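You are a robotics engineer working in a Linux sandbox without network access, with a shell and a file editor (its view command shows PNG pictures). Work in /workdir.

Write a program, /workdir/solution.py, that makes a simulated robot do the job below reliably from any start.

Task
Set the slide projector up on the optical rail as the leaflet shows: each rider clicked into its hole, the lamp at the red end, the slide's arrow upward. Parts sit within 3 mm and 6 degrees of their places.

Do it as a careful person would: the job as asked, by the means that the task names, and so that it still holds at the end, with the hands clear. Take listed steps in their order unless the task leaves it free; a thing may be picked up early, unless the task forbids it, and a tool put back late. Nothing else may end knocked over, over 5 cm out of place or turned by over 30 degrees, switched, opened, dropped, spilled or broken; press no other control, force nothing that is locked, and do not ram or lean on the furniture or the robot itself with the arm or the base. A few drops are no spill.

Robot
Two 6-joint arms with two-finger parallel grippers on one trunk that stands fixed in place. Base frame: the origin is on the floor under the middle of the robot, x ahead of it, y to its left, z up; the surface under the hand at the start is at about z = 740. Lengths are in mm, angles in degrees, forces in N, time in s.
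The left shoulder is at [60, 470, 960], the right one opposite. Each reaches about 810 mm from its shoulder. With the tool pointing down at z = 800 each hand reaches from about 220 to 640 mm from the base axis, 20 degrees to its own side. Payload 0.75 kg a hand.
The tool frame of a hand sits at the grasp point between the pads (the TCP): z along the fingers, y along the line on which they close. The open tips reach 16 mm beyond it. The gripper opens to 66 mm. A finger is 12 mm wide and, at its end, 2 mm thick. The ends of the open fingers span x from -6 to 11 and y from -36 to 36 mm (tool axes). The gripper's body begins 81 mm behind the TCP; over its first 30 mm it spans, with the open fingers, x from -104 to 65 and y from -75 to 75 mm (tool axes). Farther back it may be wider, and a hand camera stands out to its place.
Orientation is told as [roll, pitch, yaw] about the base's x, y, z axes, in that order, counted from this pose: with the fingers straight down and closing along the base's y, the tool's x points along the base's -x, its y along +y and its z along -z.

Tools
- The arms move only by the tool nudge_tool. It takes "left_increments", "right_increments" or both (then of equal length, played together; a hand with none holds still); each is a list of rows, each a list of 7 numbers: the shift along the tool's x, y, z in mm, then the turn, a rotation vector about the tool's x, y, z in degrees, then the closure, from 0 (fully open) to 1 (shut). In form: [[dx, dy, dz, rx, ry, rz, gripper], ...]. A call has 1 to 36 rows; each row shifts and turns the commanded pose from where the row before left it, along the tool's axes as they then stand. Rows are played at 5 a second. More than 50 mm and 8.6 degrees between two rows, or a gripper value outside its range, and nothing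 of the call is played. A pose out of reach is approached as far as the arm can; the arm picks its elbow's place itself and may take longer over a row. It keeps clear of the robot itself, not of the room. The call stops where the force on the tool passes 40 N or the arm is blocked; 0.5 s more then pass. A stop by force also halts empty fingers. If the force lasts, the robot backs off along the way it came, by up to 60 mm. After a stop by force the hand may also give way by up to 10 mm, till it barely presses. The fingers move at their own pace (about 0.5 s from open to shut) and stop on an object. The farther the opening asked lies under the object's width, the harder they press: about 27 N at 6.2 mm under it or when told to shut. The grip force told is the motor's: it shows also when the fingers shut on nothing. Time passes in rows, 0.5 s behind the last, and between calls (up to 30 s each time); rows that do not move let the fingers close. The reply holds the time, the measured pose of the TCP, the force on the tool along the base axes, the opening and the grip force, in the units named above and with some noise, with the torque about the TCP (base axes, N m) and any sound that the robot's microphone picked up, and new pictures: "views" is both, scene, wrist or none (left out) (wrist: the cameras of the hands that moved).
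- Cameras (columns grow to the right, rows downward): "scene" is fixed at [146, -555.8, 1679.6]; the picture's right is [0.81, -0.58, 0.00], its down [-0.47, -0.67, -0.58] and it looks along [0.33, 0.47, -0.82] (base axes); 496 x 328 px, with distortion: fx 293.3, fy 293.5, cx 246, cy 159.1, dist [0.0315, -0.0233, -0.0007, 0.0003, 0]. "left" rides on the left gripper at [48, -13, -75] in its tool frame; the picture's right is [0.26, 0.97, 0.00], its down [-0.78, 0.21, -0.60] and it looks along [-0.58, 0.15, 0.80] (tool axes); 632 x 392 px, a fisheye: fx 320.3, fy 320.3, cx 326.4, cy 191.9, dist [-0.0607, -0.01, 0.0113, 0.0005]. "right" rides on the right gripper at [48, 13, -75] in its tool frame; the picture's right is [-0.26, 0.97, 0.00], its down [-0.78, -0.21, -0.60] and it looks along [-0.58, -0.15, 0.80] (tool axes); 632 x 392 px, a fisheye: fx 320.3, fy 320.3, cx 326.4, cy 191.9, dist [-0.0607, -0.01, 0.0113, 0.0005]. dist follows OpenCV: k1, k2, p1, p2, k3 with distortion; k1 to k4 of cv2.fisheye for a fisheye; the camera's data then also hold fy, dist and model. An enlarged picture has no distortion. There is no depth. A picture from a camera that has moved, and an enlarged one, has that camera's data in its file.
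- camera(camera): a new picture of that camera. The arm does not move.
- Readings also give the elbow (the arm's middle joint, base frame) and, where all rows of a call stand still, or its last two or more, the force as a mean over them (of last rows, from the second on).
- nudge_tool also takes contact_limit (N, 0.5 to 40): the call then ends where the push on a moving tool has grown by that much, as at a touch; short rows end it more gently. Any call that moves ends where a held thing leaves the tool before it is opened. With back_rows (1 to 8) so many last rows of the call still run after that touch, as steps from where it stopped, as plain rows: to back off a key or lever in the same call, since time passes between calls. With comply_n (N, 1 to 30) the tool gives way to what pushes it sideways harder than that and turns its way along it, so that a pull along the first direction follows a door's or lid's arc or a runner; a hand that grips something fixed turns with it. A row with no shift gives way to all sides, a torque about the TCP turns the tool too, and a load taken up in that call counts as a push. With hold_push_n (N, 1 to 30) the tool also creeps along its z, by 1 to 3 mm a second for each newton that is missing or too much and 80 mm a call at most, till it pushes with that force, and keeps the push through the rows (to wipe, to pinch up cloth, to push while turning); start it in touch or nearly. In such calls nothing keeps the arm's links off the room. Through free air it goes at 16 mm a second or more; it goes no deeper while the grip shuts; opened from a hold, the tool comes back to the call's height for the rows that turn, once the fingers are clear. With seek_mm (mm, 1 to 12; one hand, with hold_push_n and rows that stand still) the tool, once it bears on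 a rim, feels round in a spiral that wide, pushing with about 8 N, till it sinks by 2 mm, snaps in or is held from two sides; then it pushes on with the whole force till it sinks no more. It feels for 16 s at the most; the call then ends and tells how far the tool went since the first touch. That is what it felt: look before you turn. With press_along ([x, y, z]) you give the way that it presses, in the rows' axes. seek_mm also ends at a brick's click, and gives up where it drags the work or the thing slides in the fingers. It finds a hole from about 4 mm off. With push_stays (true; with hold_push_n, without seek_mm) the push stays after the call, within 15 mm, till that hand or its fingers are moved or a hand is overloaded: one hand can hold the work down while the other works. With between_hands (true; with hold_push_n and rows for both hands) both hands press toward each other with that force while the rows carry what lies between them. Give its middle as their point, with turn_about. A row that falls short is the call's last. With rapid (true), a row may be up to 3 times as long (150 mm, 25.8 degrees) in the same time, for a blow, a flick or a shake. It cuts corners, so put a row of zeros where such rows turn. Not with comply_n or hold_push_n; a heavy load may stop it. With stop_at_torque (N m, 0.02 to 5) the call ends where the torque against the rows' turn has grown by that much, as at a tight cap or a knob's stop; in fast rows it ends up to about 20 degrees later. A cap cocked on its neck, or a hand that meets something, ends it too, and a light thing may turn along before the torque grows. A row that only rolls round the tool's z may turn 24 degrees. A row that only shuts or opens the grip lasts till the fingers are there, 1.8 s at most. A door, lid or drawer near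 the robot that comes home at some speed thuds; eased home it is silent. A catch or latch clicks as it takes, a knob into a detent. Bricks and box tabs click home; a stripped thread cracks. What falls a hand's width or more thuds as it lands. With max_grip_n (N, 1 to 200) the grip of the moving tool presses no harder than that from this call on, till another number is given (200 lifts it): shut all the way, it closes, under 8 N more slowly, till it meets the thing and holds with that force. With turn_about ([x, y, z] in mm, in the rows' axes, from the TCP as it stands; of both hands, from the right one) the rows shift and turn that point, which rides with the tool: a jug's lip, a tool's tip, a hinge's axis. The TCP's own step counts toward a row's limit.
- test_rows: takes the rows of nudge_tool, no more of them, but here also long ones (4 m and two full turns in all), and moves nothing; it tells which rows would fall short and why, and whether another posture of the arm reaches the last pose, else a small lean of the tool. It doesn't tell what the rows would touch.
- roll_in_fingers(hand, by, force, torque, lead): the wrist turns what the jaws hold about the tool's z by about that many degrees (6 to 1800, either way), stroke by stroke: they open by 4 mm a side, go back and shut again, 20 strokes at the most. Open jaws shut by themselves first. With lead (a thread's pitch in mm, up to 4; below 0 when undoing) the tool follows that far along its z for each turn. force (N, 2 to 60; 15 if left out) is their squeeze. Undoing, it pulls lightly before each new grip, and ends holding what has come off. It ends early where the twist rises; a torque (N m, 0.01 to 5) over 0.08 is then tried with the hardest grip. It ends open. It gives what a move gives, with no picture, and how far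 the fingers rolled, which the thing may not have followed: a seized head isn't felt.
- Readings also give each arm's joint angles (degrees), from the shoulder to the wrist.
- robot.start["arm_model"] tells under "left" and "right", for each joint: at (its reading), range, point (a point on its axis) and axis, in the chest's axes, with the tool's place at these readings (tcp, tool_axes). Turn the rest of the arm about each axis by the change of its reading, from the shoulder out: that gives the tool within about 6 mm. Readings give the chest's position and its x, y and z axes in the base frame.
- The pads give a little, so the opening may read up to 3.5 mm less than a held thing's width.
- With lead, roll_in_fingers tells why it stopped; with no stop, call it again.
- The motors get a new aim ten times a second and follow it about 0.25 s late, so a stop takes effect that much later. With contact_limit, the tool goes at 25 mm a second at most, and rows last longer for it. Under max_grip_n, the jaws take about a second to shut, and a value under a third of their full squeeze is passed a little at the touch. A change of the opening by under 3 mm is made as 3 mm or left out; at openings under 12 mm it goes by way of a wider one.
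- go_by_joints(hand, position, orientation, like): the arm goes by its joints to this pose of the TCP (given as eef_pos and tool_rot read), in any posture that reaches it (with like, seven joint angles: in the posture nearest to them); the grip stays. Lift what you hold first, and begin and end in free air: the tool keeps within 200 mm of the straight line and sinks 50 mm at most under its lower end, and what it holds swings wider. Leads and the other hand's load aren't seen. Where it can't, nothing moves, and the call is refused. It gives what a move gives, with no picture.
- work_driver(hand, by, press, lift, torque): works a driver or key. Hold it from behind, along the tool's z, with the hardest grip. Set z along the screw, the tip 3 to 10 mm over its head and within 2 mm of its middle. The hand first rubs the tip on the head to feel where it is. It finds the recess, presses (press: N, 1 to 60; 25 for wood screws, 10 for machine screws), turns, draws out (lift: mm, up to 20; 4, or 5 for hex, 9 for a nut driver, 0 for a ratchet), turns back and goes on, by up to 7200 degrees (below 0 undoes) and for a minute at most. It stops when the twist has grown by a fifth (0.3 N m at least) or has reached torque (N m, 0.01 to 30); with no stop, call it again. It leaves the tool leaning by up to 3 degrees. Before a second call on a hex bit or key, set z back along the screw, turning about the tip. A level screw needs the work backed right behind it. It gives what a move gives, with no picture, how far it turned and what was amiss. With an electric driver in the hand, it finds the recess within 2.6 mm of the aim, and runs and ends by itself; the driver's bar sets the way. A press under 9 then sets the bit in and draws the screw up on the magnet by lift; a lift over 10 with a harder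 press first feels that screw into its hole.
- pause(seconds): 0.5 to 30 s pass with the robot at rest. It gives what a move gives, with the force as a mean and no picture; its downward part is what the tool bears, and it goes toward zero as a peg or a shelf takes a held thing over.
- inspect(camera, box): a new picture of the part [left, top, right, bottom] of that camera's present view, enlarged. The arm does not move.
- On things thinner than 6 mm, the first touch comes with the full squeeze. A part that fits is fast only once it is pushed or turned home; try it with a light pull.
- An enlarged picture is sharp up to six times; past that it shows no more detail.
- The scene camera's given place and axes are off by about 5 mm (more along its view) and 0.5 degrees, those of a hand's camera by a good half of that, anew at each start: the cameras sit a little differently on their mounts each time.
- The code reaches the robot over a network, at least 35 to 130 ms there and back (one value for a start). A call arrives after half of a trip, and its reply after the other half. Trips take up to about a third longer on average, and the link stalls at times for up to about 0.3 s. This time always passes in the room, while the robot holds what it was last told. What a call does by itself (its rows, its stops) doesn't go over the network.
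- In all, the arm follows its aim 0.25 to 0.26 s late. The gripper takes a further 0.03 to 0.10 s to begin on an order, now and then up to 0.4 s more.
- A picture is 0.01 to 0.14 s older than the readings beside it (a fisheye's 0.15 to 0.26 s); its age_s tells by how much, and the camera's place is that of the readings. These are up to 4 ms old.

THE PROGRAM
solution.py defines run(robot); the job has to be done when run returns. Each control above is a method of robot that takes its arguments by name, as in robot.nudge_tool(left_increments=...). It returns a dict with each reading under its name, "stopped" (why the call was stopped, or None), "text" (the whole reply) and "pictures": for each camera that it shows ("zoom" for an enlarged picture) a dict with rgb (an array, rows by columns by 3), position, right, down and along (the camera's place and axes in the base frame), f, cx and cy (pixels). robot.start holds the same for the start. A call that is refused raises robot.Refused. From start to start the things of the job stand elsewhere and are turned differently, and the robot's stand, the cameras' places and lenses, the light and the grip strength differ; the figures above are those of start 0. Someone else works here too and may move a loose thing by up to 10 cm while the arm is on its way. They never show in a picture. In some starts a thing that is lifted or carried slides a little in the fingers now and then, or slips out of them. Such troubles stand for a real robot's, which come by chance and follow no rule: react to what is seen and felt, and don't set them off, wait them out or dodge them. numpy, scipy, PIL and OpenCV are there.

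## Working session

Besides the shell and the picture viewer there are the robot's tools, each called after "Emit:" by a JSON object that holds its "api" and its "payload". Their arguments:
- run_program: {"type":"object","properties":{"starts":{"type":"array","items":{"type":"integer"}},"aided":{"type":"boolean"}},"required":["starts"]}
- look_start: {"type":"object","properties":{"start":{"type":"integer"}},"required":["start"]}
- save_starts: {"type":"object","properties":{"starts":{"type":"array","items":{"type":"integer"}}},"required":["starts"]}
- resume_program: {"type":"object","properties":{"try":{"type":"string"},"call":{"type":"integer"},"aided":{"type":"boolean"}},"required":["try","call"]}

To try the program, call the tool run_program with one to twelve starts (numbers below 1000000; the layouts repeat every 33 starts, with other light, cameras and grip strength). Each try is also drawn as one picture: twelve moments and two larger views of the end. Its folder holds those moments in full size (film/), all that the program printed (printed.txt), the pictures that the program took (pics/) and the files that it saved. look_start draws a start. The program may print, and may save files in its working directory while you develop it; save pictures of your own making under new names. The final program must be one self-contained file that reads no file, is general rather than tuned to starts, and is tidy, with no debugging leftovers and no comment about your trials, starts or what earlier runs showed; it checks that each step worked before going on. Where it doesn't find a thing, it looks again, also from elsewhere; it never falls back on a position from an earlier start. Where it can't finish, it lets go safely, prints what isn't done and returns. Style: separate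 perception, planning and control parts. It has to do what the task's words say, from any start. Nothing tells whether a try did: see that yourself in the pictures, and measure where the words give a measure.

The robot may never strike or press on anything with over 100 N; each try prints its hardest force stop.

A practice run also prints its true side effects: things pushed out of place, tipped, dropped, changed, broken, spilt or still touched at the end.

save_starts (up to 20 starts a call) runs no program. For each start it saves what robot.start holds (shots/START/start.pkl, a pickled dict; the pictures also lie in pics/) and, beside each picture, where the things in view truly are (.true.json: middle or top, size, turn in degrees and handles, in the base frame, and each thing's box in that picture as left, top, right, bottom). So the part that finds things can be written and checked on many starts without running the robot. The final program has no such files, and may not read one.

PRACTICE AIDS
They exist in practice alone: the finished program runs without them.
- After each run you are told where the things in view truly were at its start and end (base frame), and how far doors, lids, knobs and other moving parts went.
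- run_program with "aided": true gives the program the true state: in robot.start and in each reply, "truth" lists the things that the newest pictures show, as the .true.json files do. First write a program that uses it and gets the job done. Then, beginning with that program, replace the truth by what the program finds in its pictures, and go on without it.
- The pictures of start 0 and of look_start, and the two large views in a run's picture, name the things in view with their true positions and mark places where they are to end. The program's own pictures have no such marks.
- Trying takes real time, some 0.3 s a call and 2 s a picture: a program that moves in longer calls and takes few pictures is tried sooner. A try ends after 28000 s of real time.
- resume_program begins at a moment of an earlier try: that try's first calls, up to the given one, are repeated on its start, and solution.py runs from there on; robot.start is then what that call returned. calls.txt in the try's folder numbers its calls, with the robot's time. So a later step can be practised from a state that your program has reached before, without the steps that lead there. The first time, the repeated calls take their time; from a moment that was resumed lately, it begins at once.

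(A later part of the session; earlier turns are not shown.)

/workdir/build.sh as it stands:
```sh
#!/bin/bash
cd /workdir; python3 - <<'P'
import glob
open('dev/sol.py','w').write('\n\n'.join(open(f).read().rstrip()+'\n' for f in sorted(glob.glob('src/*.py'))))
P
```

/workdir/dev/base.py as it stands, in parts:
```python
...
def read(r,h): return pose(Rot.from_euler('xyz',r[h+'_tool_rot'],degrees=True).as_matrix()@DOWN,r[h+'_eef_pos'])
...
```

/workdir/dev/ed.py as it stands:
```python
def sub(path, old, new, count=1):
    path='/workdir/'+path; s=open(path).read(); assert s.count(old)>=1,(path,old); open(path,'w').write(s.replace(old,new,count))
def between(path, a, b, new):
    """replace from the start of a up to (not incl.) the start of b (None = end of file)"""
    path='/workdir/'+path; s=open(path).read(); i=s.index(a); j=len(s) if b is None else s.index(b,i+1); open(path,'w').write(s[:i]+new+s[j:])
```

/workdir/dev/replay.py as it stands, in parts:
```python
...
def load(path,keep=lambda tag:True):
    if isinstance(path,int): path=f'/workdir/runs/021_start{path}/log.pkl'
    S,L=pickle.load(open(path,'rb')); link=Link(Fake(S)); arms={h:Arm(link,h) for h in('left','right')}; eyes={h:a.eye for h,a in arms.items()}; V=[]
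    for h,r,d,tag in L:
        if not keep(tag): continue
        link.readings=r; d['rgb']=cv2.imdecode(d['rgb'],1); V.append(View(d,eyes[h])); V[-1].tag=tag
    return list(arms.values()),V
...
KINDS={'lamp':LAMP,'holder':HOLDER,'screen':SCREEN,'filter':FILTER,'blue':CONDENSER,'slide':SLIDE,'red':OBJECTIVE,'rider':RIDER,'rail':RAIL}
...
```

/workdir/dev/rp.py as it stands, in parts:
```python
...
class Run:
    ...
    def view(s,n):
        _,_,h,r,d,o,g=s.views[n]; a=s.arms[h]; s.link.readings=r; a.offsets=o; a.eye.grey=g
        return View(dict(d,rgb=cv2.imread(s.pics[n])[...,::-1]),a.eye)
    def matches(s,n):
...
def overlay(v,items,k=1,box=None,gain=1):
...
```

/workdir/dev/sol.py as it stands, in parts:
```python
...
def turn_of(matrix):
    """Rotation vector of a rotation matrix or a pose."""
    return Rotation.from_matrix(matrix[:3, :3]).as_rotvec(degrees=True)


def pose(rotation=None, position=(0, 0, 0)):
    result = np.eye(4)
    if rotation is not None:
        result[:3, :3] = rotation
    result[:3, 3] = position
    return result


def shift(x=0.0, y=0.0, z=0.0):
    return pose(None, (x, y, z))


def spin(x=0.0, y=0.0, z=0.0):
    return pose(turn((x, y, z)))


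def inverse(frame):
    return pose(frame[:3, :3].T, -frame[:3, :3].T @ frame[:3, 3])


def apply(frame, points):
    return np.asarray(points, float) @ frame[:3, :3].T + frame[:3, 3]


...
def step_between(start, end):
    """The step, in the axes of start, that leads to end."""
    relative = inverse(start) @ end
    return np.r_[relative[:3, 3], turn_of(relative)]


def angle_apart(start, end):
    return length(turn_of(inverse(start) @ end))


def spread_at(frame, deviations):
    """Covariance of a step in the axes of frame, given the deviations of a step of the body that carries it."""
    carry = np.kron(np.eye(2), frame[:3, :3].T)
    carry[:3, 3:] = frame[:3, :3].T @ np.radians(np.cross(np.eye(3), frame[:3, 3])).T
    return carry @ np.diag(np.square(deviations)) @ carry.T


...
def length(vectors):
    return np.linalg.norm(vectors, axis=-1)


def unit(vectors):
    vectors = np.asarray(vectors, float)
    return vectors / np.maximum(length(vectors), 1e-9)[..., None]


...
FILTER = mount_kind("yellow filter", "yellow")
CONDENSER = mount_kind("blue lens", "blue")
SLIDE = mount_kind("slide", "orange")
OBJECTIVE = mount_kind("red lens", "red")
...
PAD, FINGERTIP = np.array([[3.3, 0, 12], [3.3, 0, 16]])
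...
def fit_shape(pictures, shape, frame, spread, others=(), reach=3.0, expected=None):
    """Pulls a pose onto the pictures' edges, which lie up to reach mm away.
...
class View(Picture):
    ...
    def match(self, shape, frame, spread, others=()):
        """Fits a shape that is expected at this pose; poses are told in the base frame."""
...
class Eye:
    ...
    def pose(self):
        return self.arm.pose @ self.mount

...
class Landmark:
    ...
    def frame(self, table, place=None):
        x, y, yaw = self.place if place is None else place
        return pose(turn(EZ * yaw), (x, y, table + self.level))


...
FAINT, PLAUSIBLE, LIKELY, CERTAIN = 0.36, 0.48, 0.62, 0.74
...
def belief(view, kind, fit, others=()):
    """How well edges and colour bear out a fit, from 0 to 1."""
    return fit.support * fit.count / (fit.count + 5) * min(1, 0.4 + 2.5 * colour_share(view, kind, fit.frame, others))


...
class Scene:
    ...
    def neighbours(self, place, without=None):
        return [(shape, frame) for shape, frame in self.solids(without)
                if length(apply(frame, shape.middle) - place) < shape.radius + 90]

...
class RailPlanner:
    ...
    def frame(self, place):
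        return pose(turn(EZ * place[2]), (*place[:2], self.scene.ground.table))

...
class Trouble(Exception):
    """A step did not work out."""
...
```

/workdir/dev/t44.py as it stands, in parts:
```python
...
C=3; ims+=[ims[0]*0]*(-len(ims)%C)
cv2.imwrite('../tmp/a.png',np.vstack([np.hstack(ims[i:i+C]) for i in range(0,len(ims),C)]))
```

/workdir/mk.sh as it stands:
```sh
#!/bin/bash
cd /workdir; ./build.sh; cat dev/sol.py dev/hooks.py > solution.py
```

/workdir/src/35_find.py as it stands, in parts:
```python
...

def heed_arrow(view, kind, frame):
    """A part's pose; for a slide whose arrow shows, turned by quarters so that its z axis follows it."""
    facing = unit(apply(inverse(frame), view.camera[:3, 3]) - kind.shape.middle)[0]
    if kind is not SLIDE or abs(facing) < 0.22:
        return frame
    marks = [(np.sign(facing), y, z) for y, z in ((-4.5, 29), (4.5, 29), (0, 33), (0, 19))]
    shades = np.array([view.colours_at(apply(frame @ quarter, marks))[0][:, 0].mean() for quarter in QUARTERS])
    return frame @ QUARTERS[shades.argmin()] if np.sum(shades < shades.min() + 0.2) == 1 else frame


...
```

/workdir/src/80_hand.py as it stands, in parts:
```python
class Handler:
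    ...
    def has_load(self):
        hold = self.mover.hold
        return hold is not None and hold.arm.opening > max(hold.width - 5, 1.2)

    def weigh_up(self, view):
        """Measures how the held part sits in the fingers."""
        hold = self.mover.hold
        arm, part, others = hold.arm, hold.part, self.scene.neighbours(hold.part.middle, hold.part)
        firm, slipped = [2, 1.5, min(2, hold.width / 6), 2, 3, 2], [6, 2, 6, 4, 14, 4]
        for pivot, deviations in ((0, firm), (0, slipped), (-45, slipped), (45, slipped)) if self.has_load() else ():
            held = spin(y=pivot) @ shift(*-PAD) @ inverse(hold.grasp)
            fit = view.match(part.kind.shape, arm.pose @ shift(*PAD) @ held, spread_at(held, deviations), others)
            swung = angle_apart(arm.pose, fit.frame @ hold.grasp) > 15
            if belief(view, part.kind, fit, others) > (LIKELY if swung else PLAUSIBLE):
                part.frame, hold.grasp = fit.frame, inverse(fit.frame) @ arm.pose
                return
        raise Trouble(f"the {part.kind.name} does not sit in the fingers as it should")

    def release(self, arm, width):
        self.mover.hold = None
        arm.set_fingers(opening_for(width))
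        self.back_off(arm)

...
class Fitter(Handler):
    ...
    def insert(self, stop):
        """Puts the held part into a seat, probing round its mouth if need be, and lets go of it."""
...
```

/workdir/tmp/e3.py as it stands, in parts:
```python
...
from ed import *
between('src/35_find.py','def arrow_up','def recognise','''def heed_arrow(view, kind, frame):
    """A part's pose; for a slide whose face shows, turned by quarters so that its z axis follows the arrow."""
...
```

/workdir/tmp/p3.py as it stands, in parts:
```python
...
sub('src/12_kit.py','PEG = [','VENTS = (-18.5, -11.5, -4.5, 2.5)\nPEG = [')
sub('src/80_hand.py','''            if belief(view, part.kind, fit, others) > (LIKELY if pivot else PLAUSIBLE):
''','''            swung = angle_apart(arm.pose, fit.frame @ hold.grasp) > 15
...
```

```bash
cd /workdir/dev && grep -n "def spread_at" -A8 ../src/*.py && cat > t46.py <<'E'
"""weigh_up under simulated slips: old vs new"""
from rp import *
import time, collections
rng=np.random.default_rng(1)
def old(view,K,arm,grasp,others,width):
    firm, slipped = [2, 1.5, min(2, width / 6), 2, 3, 2], [6, 2, 6, 4, 14, 4]
    for pivot, deviations in ((0, firm), (0, slipped), (-45, slipped), (45, slipped)):
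        held = spin(y=pivot) @ shift(*-PAD) @ inverse(grasp)
        fit = view.match(K.shape, arm.pose @ shift(*PAD) @ held, spread_at(held, deviations), others)
        swung = angle_apart(arm.pose, fit.frame @ grasp) > 15
        if belief(view, K, fit, others) > (LIKELY if swung else PLAUSIBLE): return fit.frame
def new(view,K,arm,grasp,others,width):
    s,f=find_load(view,K,arm.pose@inverse(grasp),arm.pose@shift(*PAD),width,others)
    return f if s>PLAUSIBLE else None
exec(open('t46_new.py').read())
cases=pickle.load(open('../tmp/weigh_%s.pkl'%sys.argv[1],'rb')); step=int(sys.argv[2])
cases=[c for c in cases if c[3]==1 and c[5]<2.5 and c[6]<5 and not (c[0]=='029_start197' and 380<c[1]<421)]
cases=[c for i,c in enumerate(cases) if i%step==0 or (c[2]=='lamp' and i%2==0)]
stat=collections.defaultdict(lambda:np.zeros((2,3),int)); T=np.zeros(2); R=None; last=None
for r,n,name,*_ in cases:
    if r!=last: R=Run(r); last=r
    v=R.view(n); m=[m for m in R.matches(n) if m.name==name][0]; K=next(k for k in KINDS.values() if k.name==name); arm=v.eye.arm; P=arm.pose@shift(*PAD)
    down=unit(-arm.pose[2,:3]*[1,0,1])
    for mode in ('none','slide','swing'):
        sl=0 if mode=='none' else rng.uniform(3,14); pv=rng.uniform(10,40)*rng.choice([-1,1]) if mode=='swing' else 0
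        if mode=='swing' and rng.random()<.5: sl=0
        exp=m.frame if mode=='none' else P@shift(*-sl*down)@spin(y=-pv)@inverse(P)@m.fit
        for j,fn in enumerate((old,new)):
            t=time.time(); f=fn(v,K,arm,inverse(exp)@arm.pose,m.others,arm.opening+1); T[j]+=(time.time()-t)*(mode=='none')
            err=None if f is None else min(length(apply(f@tw,K.shape.corners)-apply(m.fit,K.shape.corners)).max() for tw in K.twins[:1])
            o=2 if f is None else int(err>3); stat[name if K not in (FILTER,CONDENSER,OBJECTIVE,SLIDE) else 'mount',mode][j,o]+=1
            if j and o and mode=='none': print('  changed',r,n,name,err,'was %.2f'%m.support)
for k in sorted(stat): print(k,'old ok/wrong/none',stat[k][0],'new',stat[k][1])
print(T/len(cases))
E
cat > t46_new.py <<'E'
def find_load(view, kind, expected, pads, width, others):
    firm, loose = [2, 1.5, min(2, width / 6), 2, 3, 2], [3, 2, 3, 3, 8, 3]
    down, found = unit(-pads[2, :3] * [1, 0, 1]), []
    for pivots, deviations in (((0,), firm), ((-18, 18), loose), ((-40, 40), loose)):
        for pivot, slide in itertools.product(pivots, (0, 6, 12)):
            held = spin(y=pivot) @ shift(*slide * down) @ inverse(pads) @ expected
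            fit = view.match(kind.shape, pads @ held, spread_at(held, deviations), others)
            moved = length(step_between(expected @ shift(*kind.shape.middle), fit.frame @ shift(*kind.shape.middle)))
            found.append((belief(view, kind, fit, others) - min(0.005 * moved, 0.12), fit.frame))
        best = max(found, key=lambda entry: entry[0])
        if best[0] > LIKELY:
            break
    return best
E
(python3 t46.py 029 14 > ../tmp/o1.txt & python3 t46.py 028 14 > ../tmp/o2.txt; wait); cat ../tmp/o[12].txt
```

```text
../src/00_head.py:69:def spread_at(frame, deviations):
../src/00_head.py-70-    """Covariance of a step in the axes of frame, given the deviations of a step of the body that carries it."""
../src/00_head.py-71-    carry = np.kron(np.eye(2), frame[:3, :3].T)
../src/00_head.py-72-    carry[:3, 3:] = frame[:3, :3].T @ np.radians(np.cross(np.eye(3), frame[:3, 3])).T
../src/00_head.py-73-    return carry @ np.diag(np.square(deviations)) @ carry.T
../src/00_head.py-74-
../src/00_head.py-75-
../src/00_head.py-76-def blend(start, end, share):
../src/00_head.py-77-    return start @ step_pose(share * step_between(start, end))
('holder', 'none') old ok/wrong/none [14  0  0] new [14  0  0]
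('holder', 'slide') old ok/wrong/none [6 8 0] new [14  0  0]
('holder', 'swing') old ok/wrong/none [12  2  0] new [13  1  0]
('lamp', 'none') old ok/wrong/none [35  0  0] new [35  0  0]
('lamp', 'slide') old ok/wrong/none [13 19  3] new [34  1  0]
('lamp', 'swing') old ok/wrong/none [18 14  3] new [34  1  0]
('mount', 'none') old ok/wrong/none [14  0  0] new [14  0  0]
('mount', 'slide') old ok/wrong/none [14  0  0] new [14  0  0]
('mount', 'swing') old ok/wrong/none [10  4  0] new [14  0  0]
('rider', 'none') old ok/wrong/none [16  0  0] new [16  0  0]
('rider', 'slide') old ok/wrong/none [15  1  0] new [16  0  0]
('rider', 'swing') old ok/wrong/none [10  4  2] new [15  0  1]
('screen', 'none') old ok/wrong/none [4 0 0] new [4 0 0]
('screen', 'slide') old ok/wrong/none [0 4 0] new [2 2 0]
('screen', 'swing') old ok/wrong/none [1 3 0] new [4 0 0]
[0.13 0.4 ]
  changed 028_start191 573 yellow filter 4.78058009140141 was 0.62
  changed 028_start195 222 rider 3.3859887012655823 was 0.87
('holder', 'none') old ok/wrong/none [10  0  0] new [10  0  0]
('holder', 'slide') old ok/wrong/none [4 6 0] new [10  0  0]
('holder', 'swing') old ok/wrong/none [8 2 0] new [10  0  0]
('lamp', 'none') old ok/wrong/none [36  0  0] new [36  0  0]
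('lamp', 'slide') old ok/wrong/none [17 16  3] new [36  0  0]
('lamp', 'swing') old ok/wrong/none [18 10  8] new [35  1  0]
('mount', 'none') old ok/wrong/none [15  0  0] new [14  1  0]
('mount', 'slide') old ok/wrong/none [12  3  0] new [14  1  0]
('mount', 'swing') old ok/wrong/none [6 5 4] new [12  1  2]
('rider', 'none') old ok/wrong/none [13  0  0] new [12  1  0]
('rider', 'slide') old ok/wrong/none [12  1  0] new [12  1  0]
('rider', 'swing') old ok/wrong/none [7 6 0] new [12  1  0]
('screen', 'none') old ok/wrong/none [5 0 0] new [5 0 0]
('screen', 'slide') old ok/wrong/none [1 4 0] new [2 3 0]
('screen', 'swing') old ok/wrong/none [2 3 0] new [3 2 0]
[0.13 0.45]
```

```bash
cd /workdir/dev && cat > t47.py <<'E'
from rp import *
exec(open('t46_new.py').read())
ims=[]; S=420
L=[('028_start191',573,'yellow filter'),('028_start195',222,'rider')]
cs=[c[:3] for c in pickle.load(open('../tmp/weigh_028.pkl','rb')) if c[2]=='screen']
L+=cs[:4]
for r,n,name in L:
    R=Run(r); v=R.view(n); m=[m for m in R.matches(n) if m.name==name][0]; K=next(k for k in KINDS.values() if k.name==name); arm=v.eye.arm; P=arm.pose@shift(*PAD)
    s,f=find_load(v,K,m.frame,P,arm.opening+1,m.others)
    print(r,n,name,'%.2f'%m.support,'%.2f'%s,step_between(m.fit,f))
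    down=unit(-arm.pose[2,:3]*[1,0,1]); row=[]
    for sl in range(-12,13,2):
        g=fit_shape([v],K.shape,inverse(v.camera)@P@shift(*sl*down)@inverse(P)@m.fit,[.3]*3+[1]*3,[(a,inverse(v.camera)@b) for a,b in m.others],0.7); row.append('%.2f'%g.support)
    print('   ',*row)
    k=S/v.rgb.shape[0]; im=overlay(v,[(K.shape,m.fit,m.others),(K.shape,f,m.others)],k,gain=1.); w=im.shape[1]; im=cv2.resize(im[:,max(0,(w-S)//2):][:,:S],(S,S)); cv2.putText(im,f'{r} {n}',(3,15),0,.5,(0,255,255)); ims.append(im)
C=3; ims+=[ims[0]*0]*(-len(ims)%C)
cv2.imwrite('../tmp/a.png',np.vstack([np.hstack(ims[i:i+C]) for i in range(0,len(ims),C)]))
E
python3 t47.py
```

```text
028_start191 573 yellow filter 0.62 0.61 [ 3.78 -1.12 -0.86 -1.54 -3.48 -1.43]
    0.45 0.54 0.54 0.47 0.48 0.48 0.62 0.40 0.56 0.62 0.36 0.38 0.42
028_start195 222 rider 0.87 0.81 [ 2.46  0.95 -0.58  1.21 -3.84  0.34]
    0.33 0.42 0.41 0.45 0.49 0.78 0.87 0.70 0.49 0.47 0.50 0.45 0.40
028_start165 514 screen 0.76 0.70 [-0.    0.    0.01 -0.    0.   -0.  ]
    0.49 0.67 0.66 0.74 0.63 0.74 0.76 0.75 0.72 0.70 0.63 0.59 0.61
028_start165 540 screen 0.80 0.72 [ 0.    0.01 -0.04  0.01 -0.01 -0.  ]
    0.53 0.59 0.66 0.68 0.79 0.83 0.80 0.76 0.67 0.65 0.61 0.64 0.63
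028_start165 542 screen 0.81 0.72 [-0.   -0.03 -0.   -0.02 -0.   -0.01]
    0.52 0.70 0.75 0.76 0.73 0.76 0.80 0.80 0.57 0.55 0.56 0.52 0.53
028_start165 544 screen 0.87 0.78 [ 0.    0.    0.02 -0.    0.   -0.  ]
    0.53 0.76 0.71 0.73 0.73 0.85 0.87 0.88 0.83 0.73 0.75 0.66 0.67
```

View /workdir/tmp/a.png

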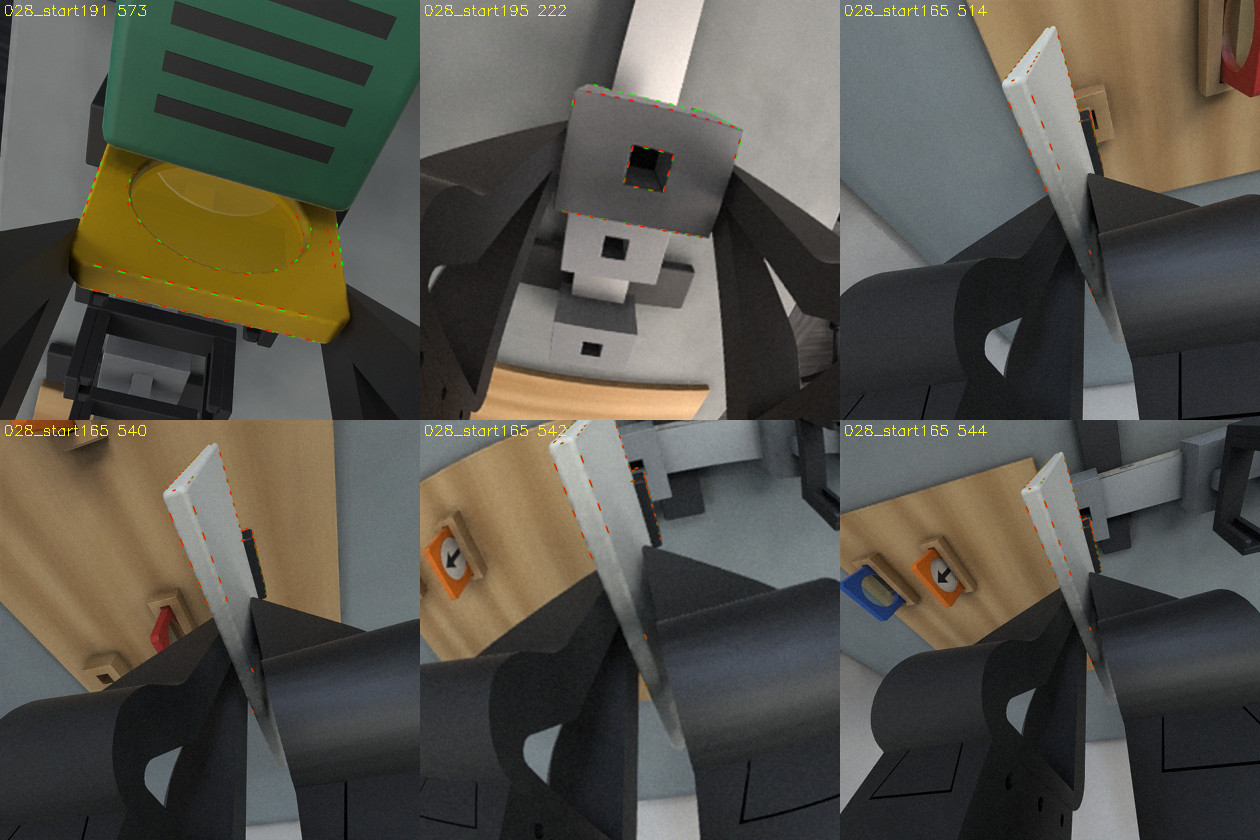

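```bash
cd /workdir/dev && cat > t46_new.py <<'E'
def find_load(view, kind, expected, pads, width, others):
    down, found = -pads[2, :3] * [1, 0, 1], []
    for pivots in ((0,), (-18, 18), (-40, 40)):
        deviations = [3, 2, 3, 3, 8, 3] if found else [2, 1.5, min(2, width / 6), 2, 3, 2]
        for pivot, slide in itertools.product(pivots, (0, 6, 12)):
            held = spin(y=pivot) @ shift(*slide * down) @ inverse(pads) @ expected
            fit = view.match(kind.shape, pads @ held, spread_at(held, deviations), others)
            doubt = min(0.03 + 0.004 * angle_apart(expected, fit.frame), 0.13) if found else 0
            found.append((belief(view, kind, fit, others) - doubt, fit.frame))
        if max(score for score, _ in found) > LIKELY:
            break
    return max(found, key=lambda entry: entry[0])
E
sed -i "s/ or (c\[2\]=='lamp' and i%2==0)//" t46.py
(python3 t46.py 027 5 > ../tmp/o1.txt & python3 t46.py 028 5 > ../tmp/o2.txt; wait); cat ../tmp/o[12].txt
```

```text
  changed 027_start153 232 rider 3.4164749633004923 was 0.84
('holder', 'none') old ok/wrong/none [25  0  0] new [25  0  0]
('holder', 'slide') old ok/wrong/none [10 15  0] new [25  0  0]
('holder', 'swing') old ok/wrong/none [17  7  1] new [25  0  0]
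('lamp', 'none') old ok/wrong/none [15  0  0] new [15  0  0]
('lamp', 'slide') old ok/wrong/none [11  4  0] new [15  0  0]
('lamp', 'swing') old ok/wrong/none [8 5 2] new [14  1  0]
('mount', 'none') old ok/wrong/none [39  0  0] new [39  0  0]
('mount', 'slide') old ok/wrong/none [30  9  0] new [37  2  0]
('mount', 'swing') old ok/wrong/none [23  3 13] new [32  2  5]
('rider', 'none') old ok/wrong/none [43  0  0] new [42  1  0]
('rider', 'slide') old ok/wrong/none [38  4  1] new [43  0  0]
('rider', 'swing') old ok/wrong/none [28 14  1] new [39  4  0]
('screen', 'none') old ok/wrong/none [12  0  0] new [12  0  0]
('screen', 'slide') old ok/wrong/none [ 0 12  0] new [5 7 0]
('screen', 'swing') old ok/wrong/none [4 7 1] new [8 4 0]
[0.12 0.45]
  changed 028_start192 469 yellow filter 7.1051163709135166 was 0.63
  changed 028_start195 577 yellow filter 4.201129268403297 was 0.62
('holder', 'none') old ok/wrong/none [31  0  0] new [31  0  0]
('holder', 'slide') old ok/wrong/none [10 21  0] new [31  0  0]
('holder', 'swing') old ok/wrong/none [26  4  1] new [31  0  0]
('lamp', 'none') old ok/wrong/none [13  0  0] new [13  0  0]
('lamp', 'slide') old ok/wrong/none [9 3 1] new [13  0  0]
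('lamp', 'swing') old ok/wrong/none [7 4 2] new [13  0  0]
('mount', 'none') old ok/wrong/none [38  0  0] new [36  2  0]
('mount', 'slide') old ok/wrong/none [26 11  1] new [35  3  0]
('mount', 'swing') old ok/wrong/none [16 12 10] new [32  3  3]
('rider', 'none') old ok/wrong/none [45  0  0] new [45  0  0]
('rider', 'slide') old ok/wrong/none [42  3  0] new [45  0  0]
('rider', 'swing') old ok/wrong/none [29 15  1] new [45  0  0]
('screen', 'none') old ok/wrong/none [11  0  0] new [11  0  0]
('screen', 'slide') old ok/wrong/none [ 0 11  0] new [6 5 0]
('screen', 'swing') old ok/wrong/none [3 7 1] new [10  1  0]
[0.12 0.48]
```

```bash
cd /workdir/dev && cat > t48.py <<'E'
"""all unslipped cases: where does the new search differ"""
from rp import *
exec(open('t46_new.py').read())
ims=[]; S=400; last=None
cs=[c for c in pickle.load(open('../tmp/weigh_%s.pkl'%sys.argv[1],'rb')) if c[3]==1 and c[5]<2.5 and c[6]<5]
for r,n,name,*_ in cs:
    if r!=last: R=Run(r); last=r
    v=R.view(n); m=[m for m in R.matches(n) if m.name==name][0]; K=next(k for k in KINDS.values() if k.name==name); arm=v.eye.arm; P=arm.pose@shift(*PAD)
    s,f=find_load(v,K,m.frame,P,arm.opening+1,m.others)
    if length(apply(f,K.shape.corners)-apply(m.fit,K.shape.corners)).max()<2.5: continue
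    d=inverse(P)@f@inverse(m.fit)@P
    print(r,n,name,'%.2f'%m.support,'%.2f'%s,'mouth' if len(R.matches(n))==1 and m.frame[2,3]>755 and len(m.others)>2 else '','base',(P[:3,:3]@d[:3,3]).round(1),turn_of(d[:3,:3]).round(0),'foot',(f[:3,3]-m.fit[:3,3]).round(1),flush=True)
    k=S/v.rgb.shape[0]; im=overlay(v,[(K.shape,m.fit,m.others),(K.shape,f,m.others)],k,gain=1.); w=im.shape[1]; im=cv2.resize(im[:,max(0,(w-S)//2):][:,:S],(S,S)); cv2.putText(im,f'{r} {n}',(3,15),0,.5,(0,255,255)); ims.append(im)
print(len(cs))
C=4; ims=ims[:12]; ims+=[ims[0]*0]*(-len(ims)%C)
cv2.imwrite('../tmp/a%s.png'%sys.argv[1],np.vstack([np.hstack(ims[i:i+C]) for i in range(0,len(ims),C)]))
E
(python3 t48.py 027 > ../tmp/o1.txt & python3 t48.py 028 > ../tmp/o2.txt; wait); cat ../tmp/o[12].txt
```

```text
027_start146 495 screen 0.72 0.67  base [-0.5  1.1 -6. ] [ 2. -1. -1.] foot [ 1.5 -1.9 -5.9]
027_start153 232 rider 0.84 0.78  base [-0.4  0.7 -0.6] [-1. -4. -1.] foot [-0.9  2.5 -0.6]
027_start153 234 rider 0.85 0.76  base [-0.5  0.8 -1. ] [-1. -3. -0.] foot [-1.   2.4 -1. ]
027_start154 237 rider 0.68 0.64  base [-1.2  1.  -1.3] [ 3. -2.  0.] foot [-2.1  2.1 -1.5]
666
028_start191 573 yellow filter 0.62 0.58 mouth base [ 0.  -1.3 -0.8] [ 2. -3.  1.] foot [-0.8 -3.9 -0.9]
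028_start192 469 yellow filter 0.63 0.56 mouth base [-0.2 -1.3 -0.3] [ 2. -7.  1.] foot [-1.2 -6.4 -0.5]
028_start193 506 yellow filter 0.63 0.58 mouth base [-0.2 -0.9 -0.1] [ 1. -5.  1.] foot [-1.1 -4.5 -0.4]
028_start195 222 rider 0.87 0.78  base [-0.4  0.7 -0.6] [-1. -4. -1.] foot [-0.9  2.5 -0.6]
028_start195 577 yellow filter 0.62 0.59 mouth base [-0.1 -1.3 -1.1] [ 2. -2.  1.] foot [-1.2 -3.  -1.2]
686
```

View /workdir/tmp/a028.png

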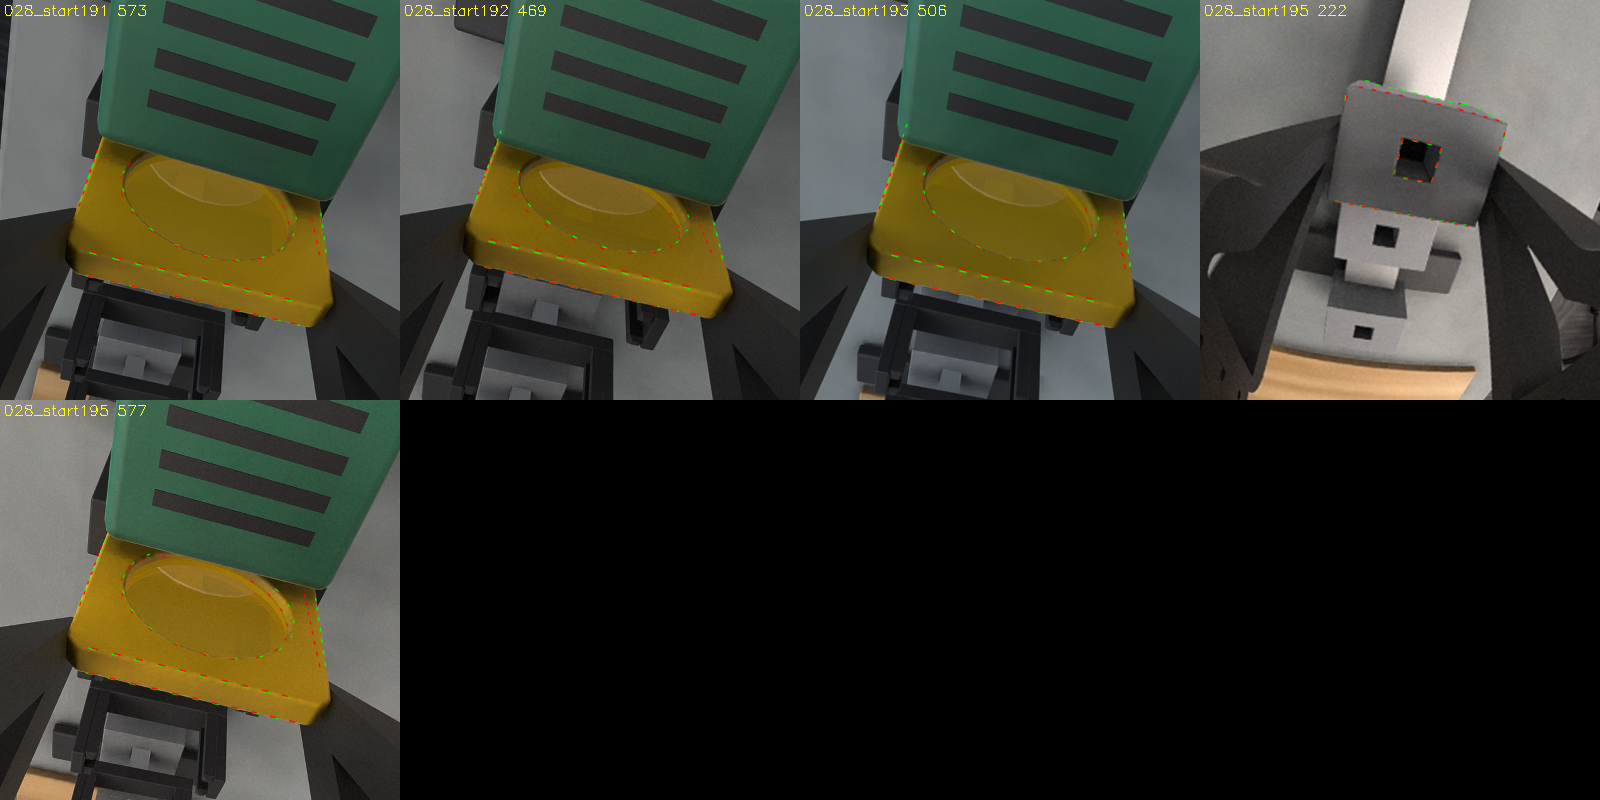

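```bash
cd /workdir && python3 - <<'E'
import sys; sys.path.insert(0,'dev')
from ed import *
sub('src/35_find.py','def heed_arrow(','''def find_load(view, kind, expected, pads, width, others):
    """The belief in a held part, and its pose. It may have slid down between the pads or swung about them."""
    down, found = -pads[2, :3] * [1, 0, 1], []
    for pivots in ((0,), (-18, 18), (-40, 40)):
        deviations = [3, 2, 3, 3, 8, 3] if found else [2, 1.5, min(2, width / 6), 2, 3, 2]
        for pivot, slide in itertools.product(pivots, (0, 6, 12)):
            held = spin(y=pivot) @ shift(*slide * down) @ inverse(pads) @ expected
            fit = view.match(kind.shape, pads @ held, spread_at(held, deviations), others)
            slid, swung = length(step_between(pads, fit.frame @ inverse(expected) @ pads).reshape(2, 3))
            doubt = min(0.03 + 0.003 * swung, 0.13) if slid > 3 or swung > 10 else 0.13
            found.append((belief(view, kind, fit, others) - doubt * bool(found), fit.frame))
        if max(score for score, _ in found) > LIKELY:
            break
    return max(found, key=lambda entry: entry[0])


def heed_arrow(''')
between('src/80_hand.py','    def weigh_up(self, view):','    def release(self','''    def weigh_up(self, view):
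        """Measures how the held part sits in the fingers."""
        hold = self.mover.hold
        arm, part, others = hold.arm, hold.part, self.scene.neighbours(hold.part.middle, hold.part)
        expected, pads = arm.pose @ inverse(hold.grasp), arm.pose @ shift(*PAD)
        score, frame = find_load(view, part.kind, expected, pads, hold.width, others)
        if score < PLAUSIBLE or not self.has_load():
            raise Trouble(f"the {part.kind.name} does not sit in the fingers as it should")
        part.frame, hold.grasp = frame, inverse(frame) @ arm.pose

''')
E
./build.sh; sed -n 72,95p src/80_hand.py; cd dev; echo > t46_new.py; (python3 t46.py 029 6 > ../tmp/o1.txt & python3 t48.py 028 > ../tmp/o2.txt 2>&1; wait); cat ../tmp/o[12].txt
```

```text
    def has_load(self):
        hold = self.mover.hold
        return hold is not None and hold.arm.opening > max(hold.width - 5, 1.2)

    def weigh_up(self, view):
        """Measures how the held part sits in the fingers."""
        hold = self.mover.hold
        arm, part, others = hold.arm, hold.part, self.scene.neighbours(hold.part.middle, hold.part)
        expected, pads = arm.pose @ inverse(hold.grasp), arm.pose @ shift(*PAD)
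        score, frame = find_load(view, part.kind, expected, pads, hold.width, others)
        if score < PLAUSIBLE or not self.has_load():
            raise Trouble(f"the {part.kind.name} does not sit in the fingers as it should")
        part.frame, hold.grasp = frame, inverse(frame) @ arm.pose

    def release(self, arm, width):
        self.mover.hold = None
        arm.set_fingers(opening_for(width))
        self.back_off(arm)

    @staticmethod
    def back_off(arm):
        arm.travel([arm.links.pulled_in(arm.pose @ shift(z=-back)) for back in (15, 30, STAND_OFF + 10)], 16, rest=1)

('holder', 'none') old ok/wrong/none [26  0  0] new [26  0  0]
('holder', 'slide') old ok/wrong/none [10 16  0] new [26  0  0]
('holder', 'swing') old ok/wrong/none [23  2  1] new [26  0  0]
('lamp', 'none') old ok/wrong/none [13  0  0] new [13  0  0]
('lamp', 'slide') old ok/wrong/none [10  3  0] new [13  0  0]
('lamp', 'swing') old ok/wrong/none [8 2 3] new [13  0  0]
('mount', 'none') old ok/wrong/none [31  0  0] new [31  0  0]
('mount', 'slide') old ok/wrong/none [24  7  0] new [31  0  0]
('mount', 'swing') old ok/wrong/none [19  3  9] new [25  4  2]
('rider', 'none') old ok/wrong/none [36  0  0] new [36  0  0]
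('rider', 'slide') old ok/wrong/none [30  6  0] new [36  0  0]
('rider', 'swing') old ok/wrong/none [21 15  0] new [35  1  0]
('screen', 'none') old ok/wrong/none [11  0  0] new [11  0  0]
('screen', 'slide') old ok/wrong/none [ 0 11  0] new [8 3 0]
('screen', 'swing') old ok/wrong/none [4 6 1] new [9 2 0]
[0.13 0.51]
686
Traceback (most recent call last):
  File "/workdir/dev/t48.py", line 15, in <module>
    C=4; ims=ims[:12]; ims+=[ims[0]*0]*(-len(ims)%C)
                             ~~~^^^
IndexError: list index out of range
```

```bash
cd /workdir/dev && cat > t49.py <<'E'
from rp import *
for r,n,name in [('029_start197',374,'lamp'),('029_start197',378,'lamp'),('029_start197',420,'lamp'),('029_start172',342,'lamp'),('029_start172',344,'lamp'),('027_start188',608,'yellow filter'),('029_start190',452,'holder'),('028_start192',388,'holder'),('028_start193',355,'holder')]:
    R=Run(r); v=R.view(n); m=[m for m in R.matches(n) if m.name==name][0]; K=next(k for k in KINDS.values() if k.name==name); arm=v.eye.arm; P=arm.pose@shift(*PAD)
    s,f=find_load(v,K,m.frame,P,arm.opening+1,m.others); d=inverse(P)@f@inverse(m.frame)@P
    print(r,n,'%.2f'%s,(P[:3,:3]@d[:3,3]).round(1),turn_of(d[:3,:3]).round(0))
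E
python3 t49.py; cd ..; cat src/00_head.py | sed -n 1,30p; cat src/15_gripper.py src/60_arm.py
```

```text
029_start197 374 0.76 [ -0.    0.8 -14.1] [-0. 21. -0.]
029_start197 378 0.44 [  1.1 -12.2  -1.3] [ 5. 50.  4.]
029_start197 420 0.53 [ -3.2   2.7 -10.2] [0. 2. 1.]
029_start172 342 0.70 [-0.2 -0.  -7.7] [-1.  1. -0.]
029_start172 344 0.69 [ 0.2  0.  -5.1] [ 1. -4.  0.]
027_start188 608 0.48 [ 0.2  0.6 -0.7] [ 1. -6. -0.]
029_start190 452 0.75 [ -0.2  -0.2 -10.9] [ 0. -1. -0.]
028_start192 388 0.78 [-0.2 -0.8 -6.8] [-2. -2.  1.]
028_start193 355 0.74 [ 0.3 -0.2 -8.1] [0. 2. 0.]
"""Builds the slide projector on the optical rail with two soft arms."""
import copy
import itertools
from collections import Counter
from functools import cache, cached_property

import cv2
import numpy as np
from scipy.optimize import least_squares
from scipy.spatial.transform import Rotation

# =============================================================================
# Geometry (mm and degrees; a pose is a 4 x 4 matrix)
# =============================================================================

EX, EY, EZ = np.eye(3)
DOWN = np.diag([-1.0, 1.0, -1.0])


def turn(vector):
    """Rotation matrix of a rotation vector."""
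    return cv2.Rodrigues(np.radians(np.asarray(vector, float)))[0]


def turn_of(matrix):
    """Rotation vector of a rotation matrix or a pose."""
    return Rotation.from_matrix(matrix[:3, :3]).as_rotvec(degrees=True)


def pose(rotation=None, position=(0, 0, 0)):
# The gripper. A finger's corners are (x, distance outward from its pad, z) in the tool frame.
FULL_OPENING = 66.0
PAD, FINGERTIP = np.array([[3.3, 0, 12], [3.3, 0, 16]])
FINGER_HULLS = (
    np.array([(8.1, 0, 16), (-1.5, 0, 16), (8.1, 2.4, 16), (-1.5, 2.4, 16),
              (18.9, 5, -36), (18.9, 23.6, -36), (-28.5, 7.3, -60), (-28.5, 30, -60)]),
    np.array([(x, y, z) for x, z in ((19, -36), (25, -44), (26, -53), (20, -70), (-30, -70)) for y in (6, 31)]),
)


def finger_points(points, side, opening):
    return (np.asarray(points, float) + [0, opening / 2, 0]) * [1, side, 1]


def finger_outline(opening):
    """The straight edges of both fingers that a hand camera sees against the background."""
    edges = [((6, 0, 16), (0, 0, 16), 8), ((-3, 0.35, 11.8), (-25, 6.35, -50), 15),
             ((8.5, 3.25, 14), (16.65, 19.1, -25), 11)]
    return Shape([], [line(*finger_points([start, end], side, opening), -EZ, count)
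                      for start, end, count in edges for side in (-1, 1)])


def finger_skin(depths, opening, count, margin=0.0):
    """Points on the inner and outer faces of both fingers, at these distances from their tips."""
    points = [(x, y, 16 - depth) for depth in depths for y in (0.096 * depth, min(2.4 + 0.41 * depth, 31))
              for x in np.linspace(-1.5 - 0.355 * depth - margin, 8.1 + 0.22 * depth + margin, count)]
    return np.vstack([finger_points(points, side, opening) for side in (-1, 1)])


def gripper_skin(opening):
    """Points all over the fingers, the gripper's body and the wrist."""
    body = [(x, y, -81) for x in np.linspace(-104, 65, 8) for y in np.linspace(-75, 75, 7)]
    rear = [(x, y, -125) for x in (-104, -20, 65) for y in (-75, 0, 75)]
    wrist = [(x, y, -215) for x in (-45, 45) for y in (-45, 45)]
    return np.vstack([finger_skin((0, 8, 17, 27, 40, 55, 70), opening, 3), body, rear, wrist])


def opening_for(width):
    return min(width + 16, FULL_OPENING)
# =============================================================================
# Control: moving the arms
# =============================================================================

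class Trouble(Exception):
    """A step did not work out."""


class Link:
    """The line to the robot. Keeps the latest readings."""

    def __init__(self, robot):
        self.robot = robot
        self.readings = robot.start

    def call(self, tool, **arguments):
        try:
            reply = getattr(self.robot, tool)(**arguments)
        except self.robot.Refused as refusal:
            raise Trouble(f"{tool} was refused: {refusal}") from refusal
        if "left_eef_pos" in reply:
            self.readings = reply
        return reply


class Arm:
    """One arm. Poses are true ones: the readings, corrected by the joints' calibrated offsets."""

    STIFFNESS = np.array([1.5, 4.5, 4.5, 0.85, 2.0, 0.3])

    def __init__(self, link, name):
        self.link, self.name = link, name
        start = link.robot.start
        self.links = Kinematics(start["arm_model"][name], np.array(start["chest position"]))
        self.side = np.sign(self.links.shoulder[1])
        self.offsets = np.zeros(6)
        self.aim = self.joints
        self.closure = 0.0
        self.heard_click = False
        self.sag = np.zeros(6)
        self.slack = np.array([0.1, 0.8, 0.42])
        self.eye = Eye(self)

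    def reading(self, key):
        return self.link.readings[f"{self.name}_{key}"]

    @property
    def read_pose(self):
        rotation = Rotation.from_euler("xyz", self.reading("tool_rot"), degrees=True).as_matrix()
        return pose(rotation @ DOWN, self.reading("eef_pos"))

    @property
    def joints(self):
        return self.links.solve(self.read_pose)

    @property
    def pose(self):
        return self.links.forward(self.joints + self.offsets)

    @property
    def opening(self):
        return self.reading("grip_width")

    @property
    def push(self):
        return self.reading("ft_force")[2]

    @property
    def touches(self):
        return self.push > 5.5

    def joints_for(self, frame):
        return self.links.solve(frame) - self.offsets

    def usual_sag(self, joints):
        """By how much the aim has to differ from these joint angles to bear the arm's own weight."""
        reach = length(self.links.wrist(self.links.forward(joints))[:2])
        return np.array([0, 0.6 - reach / 278, -0.4, 0, 0, 0])

    def rows_through(self, aims, pace):
        """Rows that take the aim through these joint angles, by at most pace mm a row."""
        rows = []
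        for aim in aims:
            for count in itertools.count(max(1, int(np.ceil(abs(aim - self.aim).max() / 12)))):
                frames = self.links.forward(np.linspace(self.aim, aim, count + 1))
                steps = np.array([step_between(a, b) for a, b in zip(frames, frames[1:])])
                if length(steps[:, :3]).max() <= pace and length(steps[:, 3:]).max() <= min(8.4, 1 + pace / 4):
                    break
            rows += [[*step, self.closure] for step in steps.tolist()]
            self.aim = np.array(aim)
        return rows

    def play(self, rows, rest=0):
        rows = rows + [[0.0] * 6 + [self.closure]] * rest
        for first in range(0, len(rows), 36):
            reply = self.link.call("nudge_tool", **{f"{self.name}_increments": rows[first:first + 36]})
            self.heard_click |= "snap" in reply["text"] or "click" in reply["text"]
            if reply["stopped"] or "out of reach" in reply["text"]:
                self.anchor()
                raise Trouble(f"the {self.name} arm fell short of its aim: {reply['stopped'] or 'out of reach'}")

    def set_fingers(self, opening):
        closure = float(np.clip(1 - opening / FULL_OPENING, 0, 1))
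        if closure != self.closure:
            self.closure = closure
            self.play([], rest=2)

    def anchor(self):
        """Orders the very pose that the arm is read at, so that its aim is known."""
        self.aim, self.sag = self.joints, np.zeros(6)
        self.link.call("go_by_joints", hand=self.name, position=self.reading("eef_pos"),
                       orientation=self.reading("tool_rot"), like=self.reading("joint angles"))

    def travel(self, frames, pace=45.0, rest=0):
        """Moves through these poses, straight in joint space, each big joint led by its slack."""
        stations, aims = [self.joints] + [self.joints_for(frame) for frame in frames], []
        for start, end in zip(stations, stations[1:]):
            lead = np.r_[np.clip((end - start)[:3] / 0.3, -1, 1) * self.slack, 0, 0, 0]
            aims += [joints + self.usual_sag(joints) + lead for joints in ([end] if aims else [start, end])]
        self.sag = self.usual_sag(stations[-1])
        self.play(self.rows_through(aims, pace), rest)
        self.note_lag(stations[-2])

    def inch(self, point, target, weights=(1, 1, 0.3), rest=0):
        """One short shift that takes a point of the tool to the target.

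        The three big joints stick till their aim leads them by their slack, while the wrist follows at once.
        """
        joints = self.joints
        lead = (self.aim - joints - self.sag)[:3]
        to_aims = np.linalg.pinv(self.links.jacobian(self.aim))[:, :3]
        to_point = self.links.jacobian(joints + self.offsets, point)[:3] * np.array(weights)[:, None]
        wanted = (target - apply(self.pose, point)) * weights

        def attempt(ways):
            response = (to_point * [*abs(ways), 1, 1, 1]) @ to_aims
            missing = wanted + to_point[:, :3] @ (abs(ways) * (ways * self.slack - lead))
            move = np.linalg.solve(response.T @ response + 1e-3 * np.eye(3), response.T @ missing)
            change = to_aims @ move
            swallowed = np.clip(lead + change[:3], -self.slack, self.slack) - lead
            change[:3] -= swallowed
            doubt = 0.15 * to_point[:, :3] * swallowed * (abs(change[:3]) > 1e-6)
            return np.sum((to_point @ change - wanted) ** 2) + np.sum(doubt ** 2) + 1e-3 * move @ move, move

        attempts = [attempt(np.array(ways)) for ways in itertools.product((-1, 0, 1), repeat=3)]
        move = min(attempts, key=lambda entry: entry[0])[1]
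        aimed = self.links.forward(self.aim)
        count = int(length(move) // 14) + 1
        self.aim = self.links.solve(shift(*move) @ aimed)
        self.play([[*(move @ aimed[:3, :3] / count).tolist(), 0.0, 0.0, 0.0, self.closure]] * count, rest)
        self.note_lag(joints, lead)

    def note_lag(self, joints_before, lead_before=None):
        """Works out where in its slack each big joint stands, and learns the slack when a joint turns round."""
        gap, moved = (self.aim - self.joints)[:3], (self.joints - joints_before)[:3]
        ways = np.sign(moved) * (abs(moved) > [0.06, 0.1, 0.15])
        lead = gap - self.sag[:3]
        if lead_before is not None:
            surplus = np.where(ways != 0, ways * lead - self.slack, np.maximum(abs(lead) - self.slack, 0))
            self.slack = np.clip(self.slack + 0.15 * np.clip(surplus, -0.4, 0.4) * (lead * lead_before < 0), 0.03, 1.3)
        self.sag[:3] = gap - np.where(ways != 0, ways * self.slack, np.clip(lead, -self.slack, self.slack))

    def lean(self, force, point, way=-EZ):
        """Pushes with a point of the tool, by aiming the soft joints past where they stand."""
        joints = self.joints
        give = force * way @ np.degrees(self.links.jacobian(joints + self.offsets, point)[:3]) / 1000 / self.STIFFNESS
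        self.sag = self.usual_sag(joints)
        self.play(self.rows_through([joints + self.sag + share * give for share in (0.8, 1)], 8))
```

```bash
cd /workdir && ./mk.sh && python3 dev/flake.py; rm -rf tmp/src_030; cp -r src tmp/src_030; df -h /workdir | tail -1; du -sh runs
```

```text
unused ['_']
unknown attrs ['Refused', 'accumulate', 'as_matrix', 'as_rotvec', 'sliding_window_view', 'stride_tricks']
unused local stop_costs {'row'}
long lines [] lines 2513
/dev/vda        252G  7.0G   75G   9% /
5.5G	runs
```

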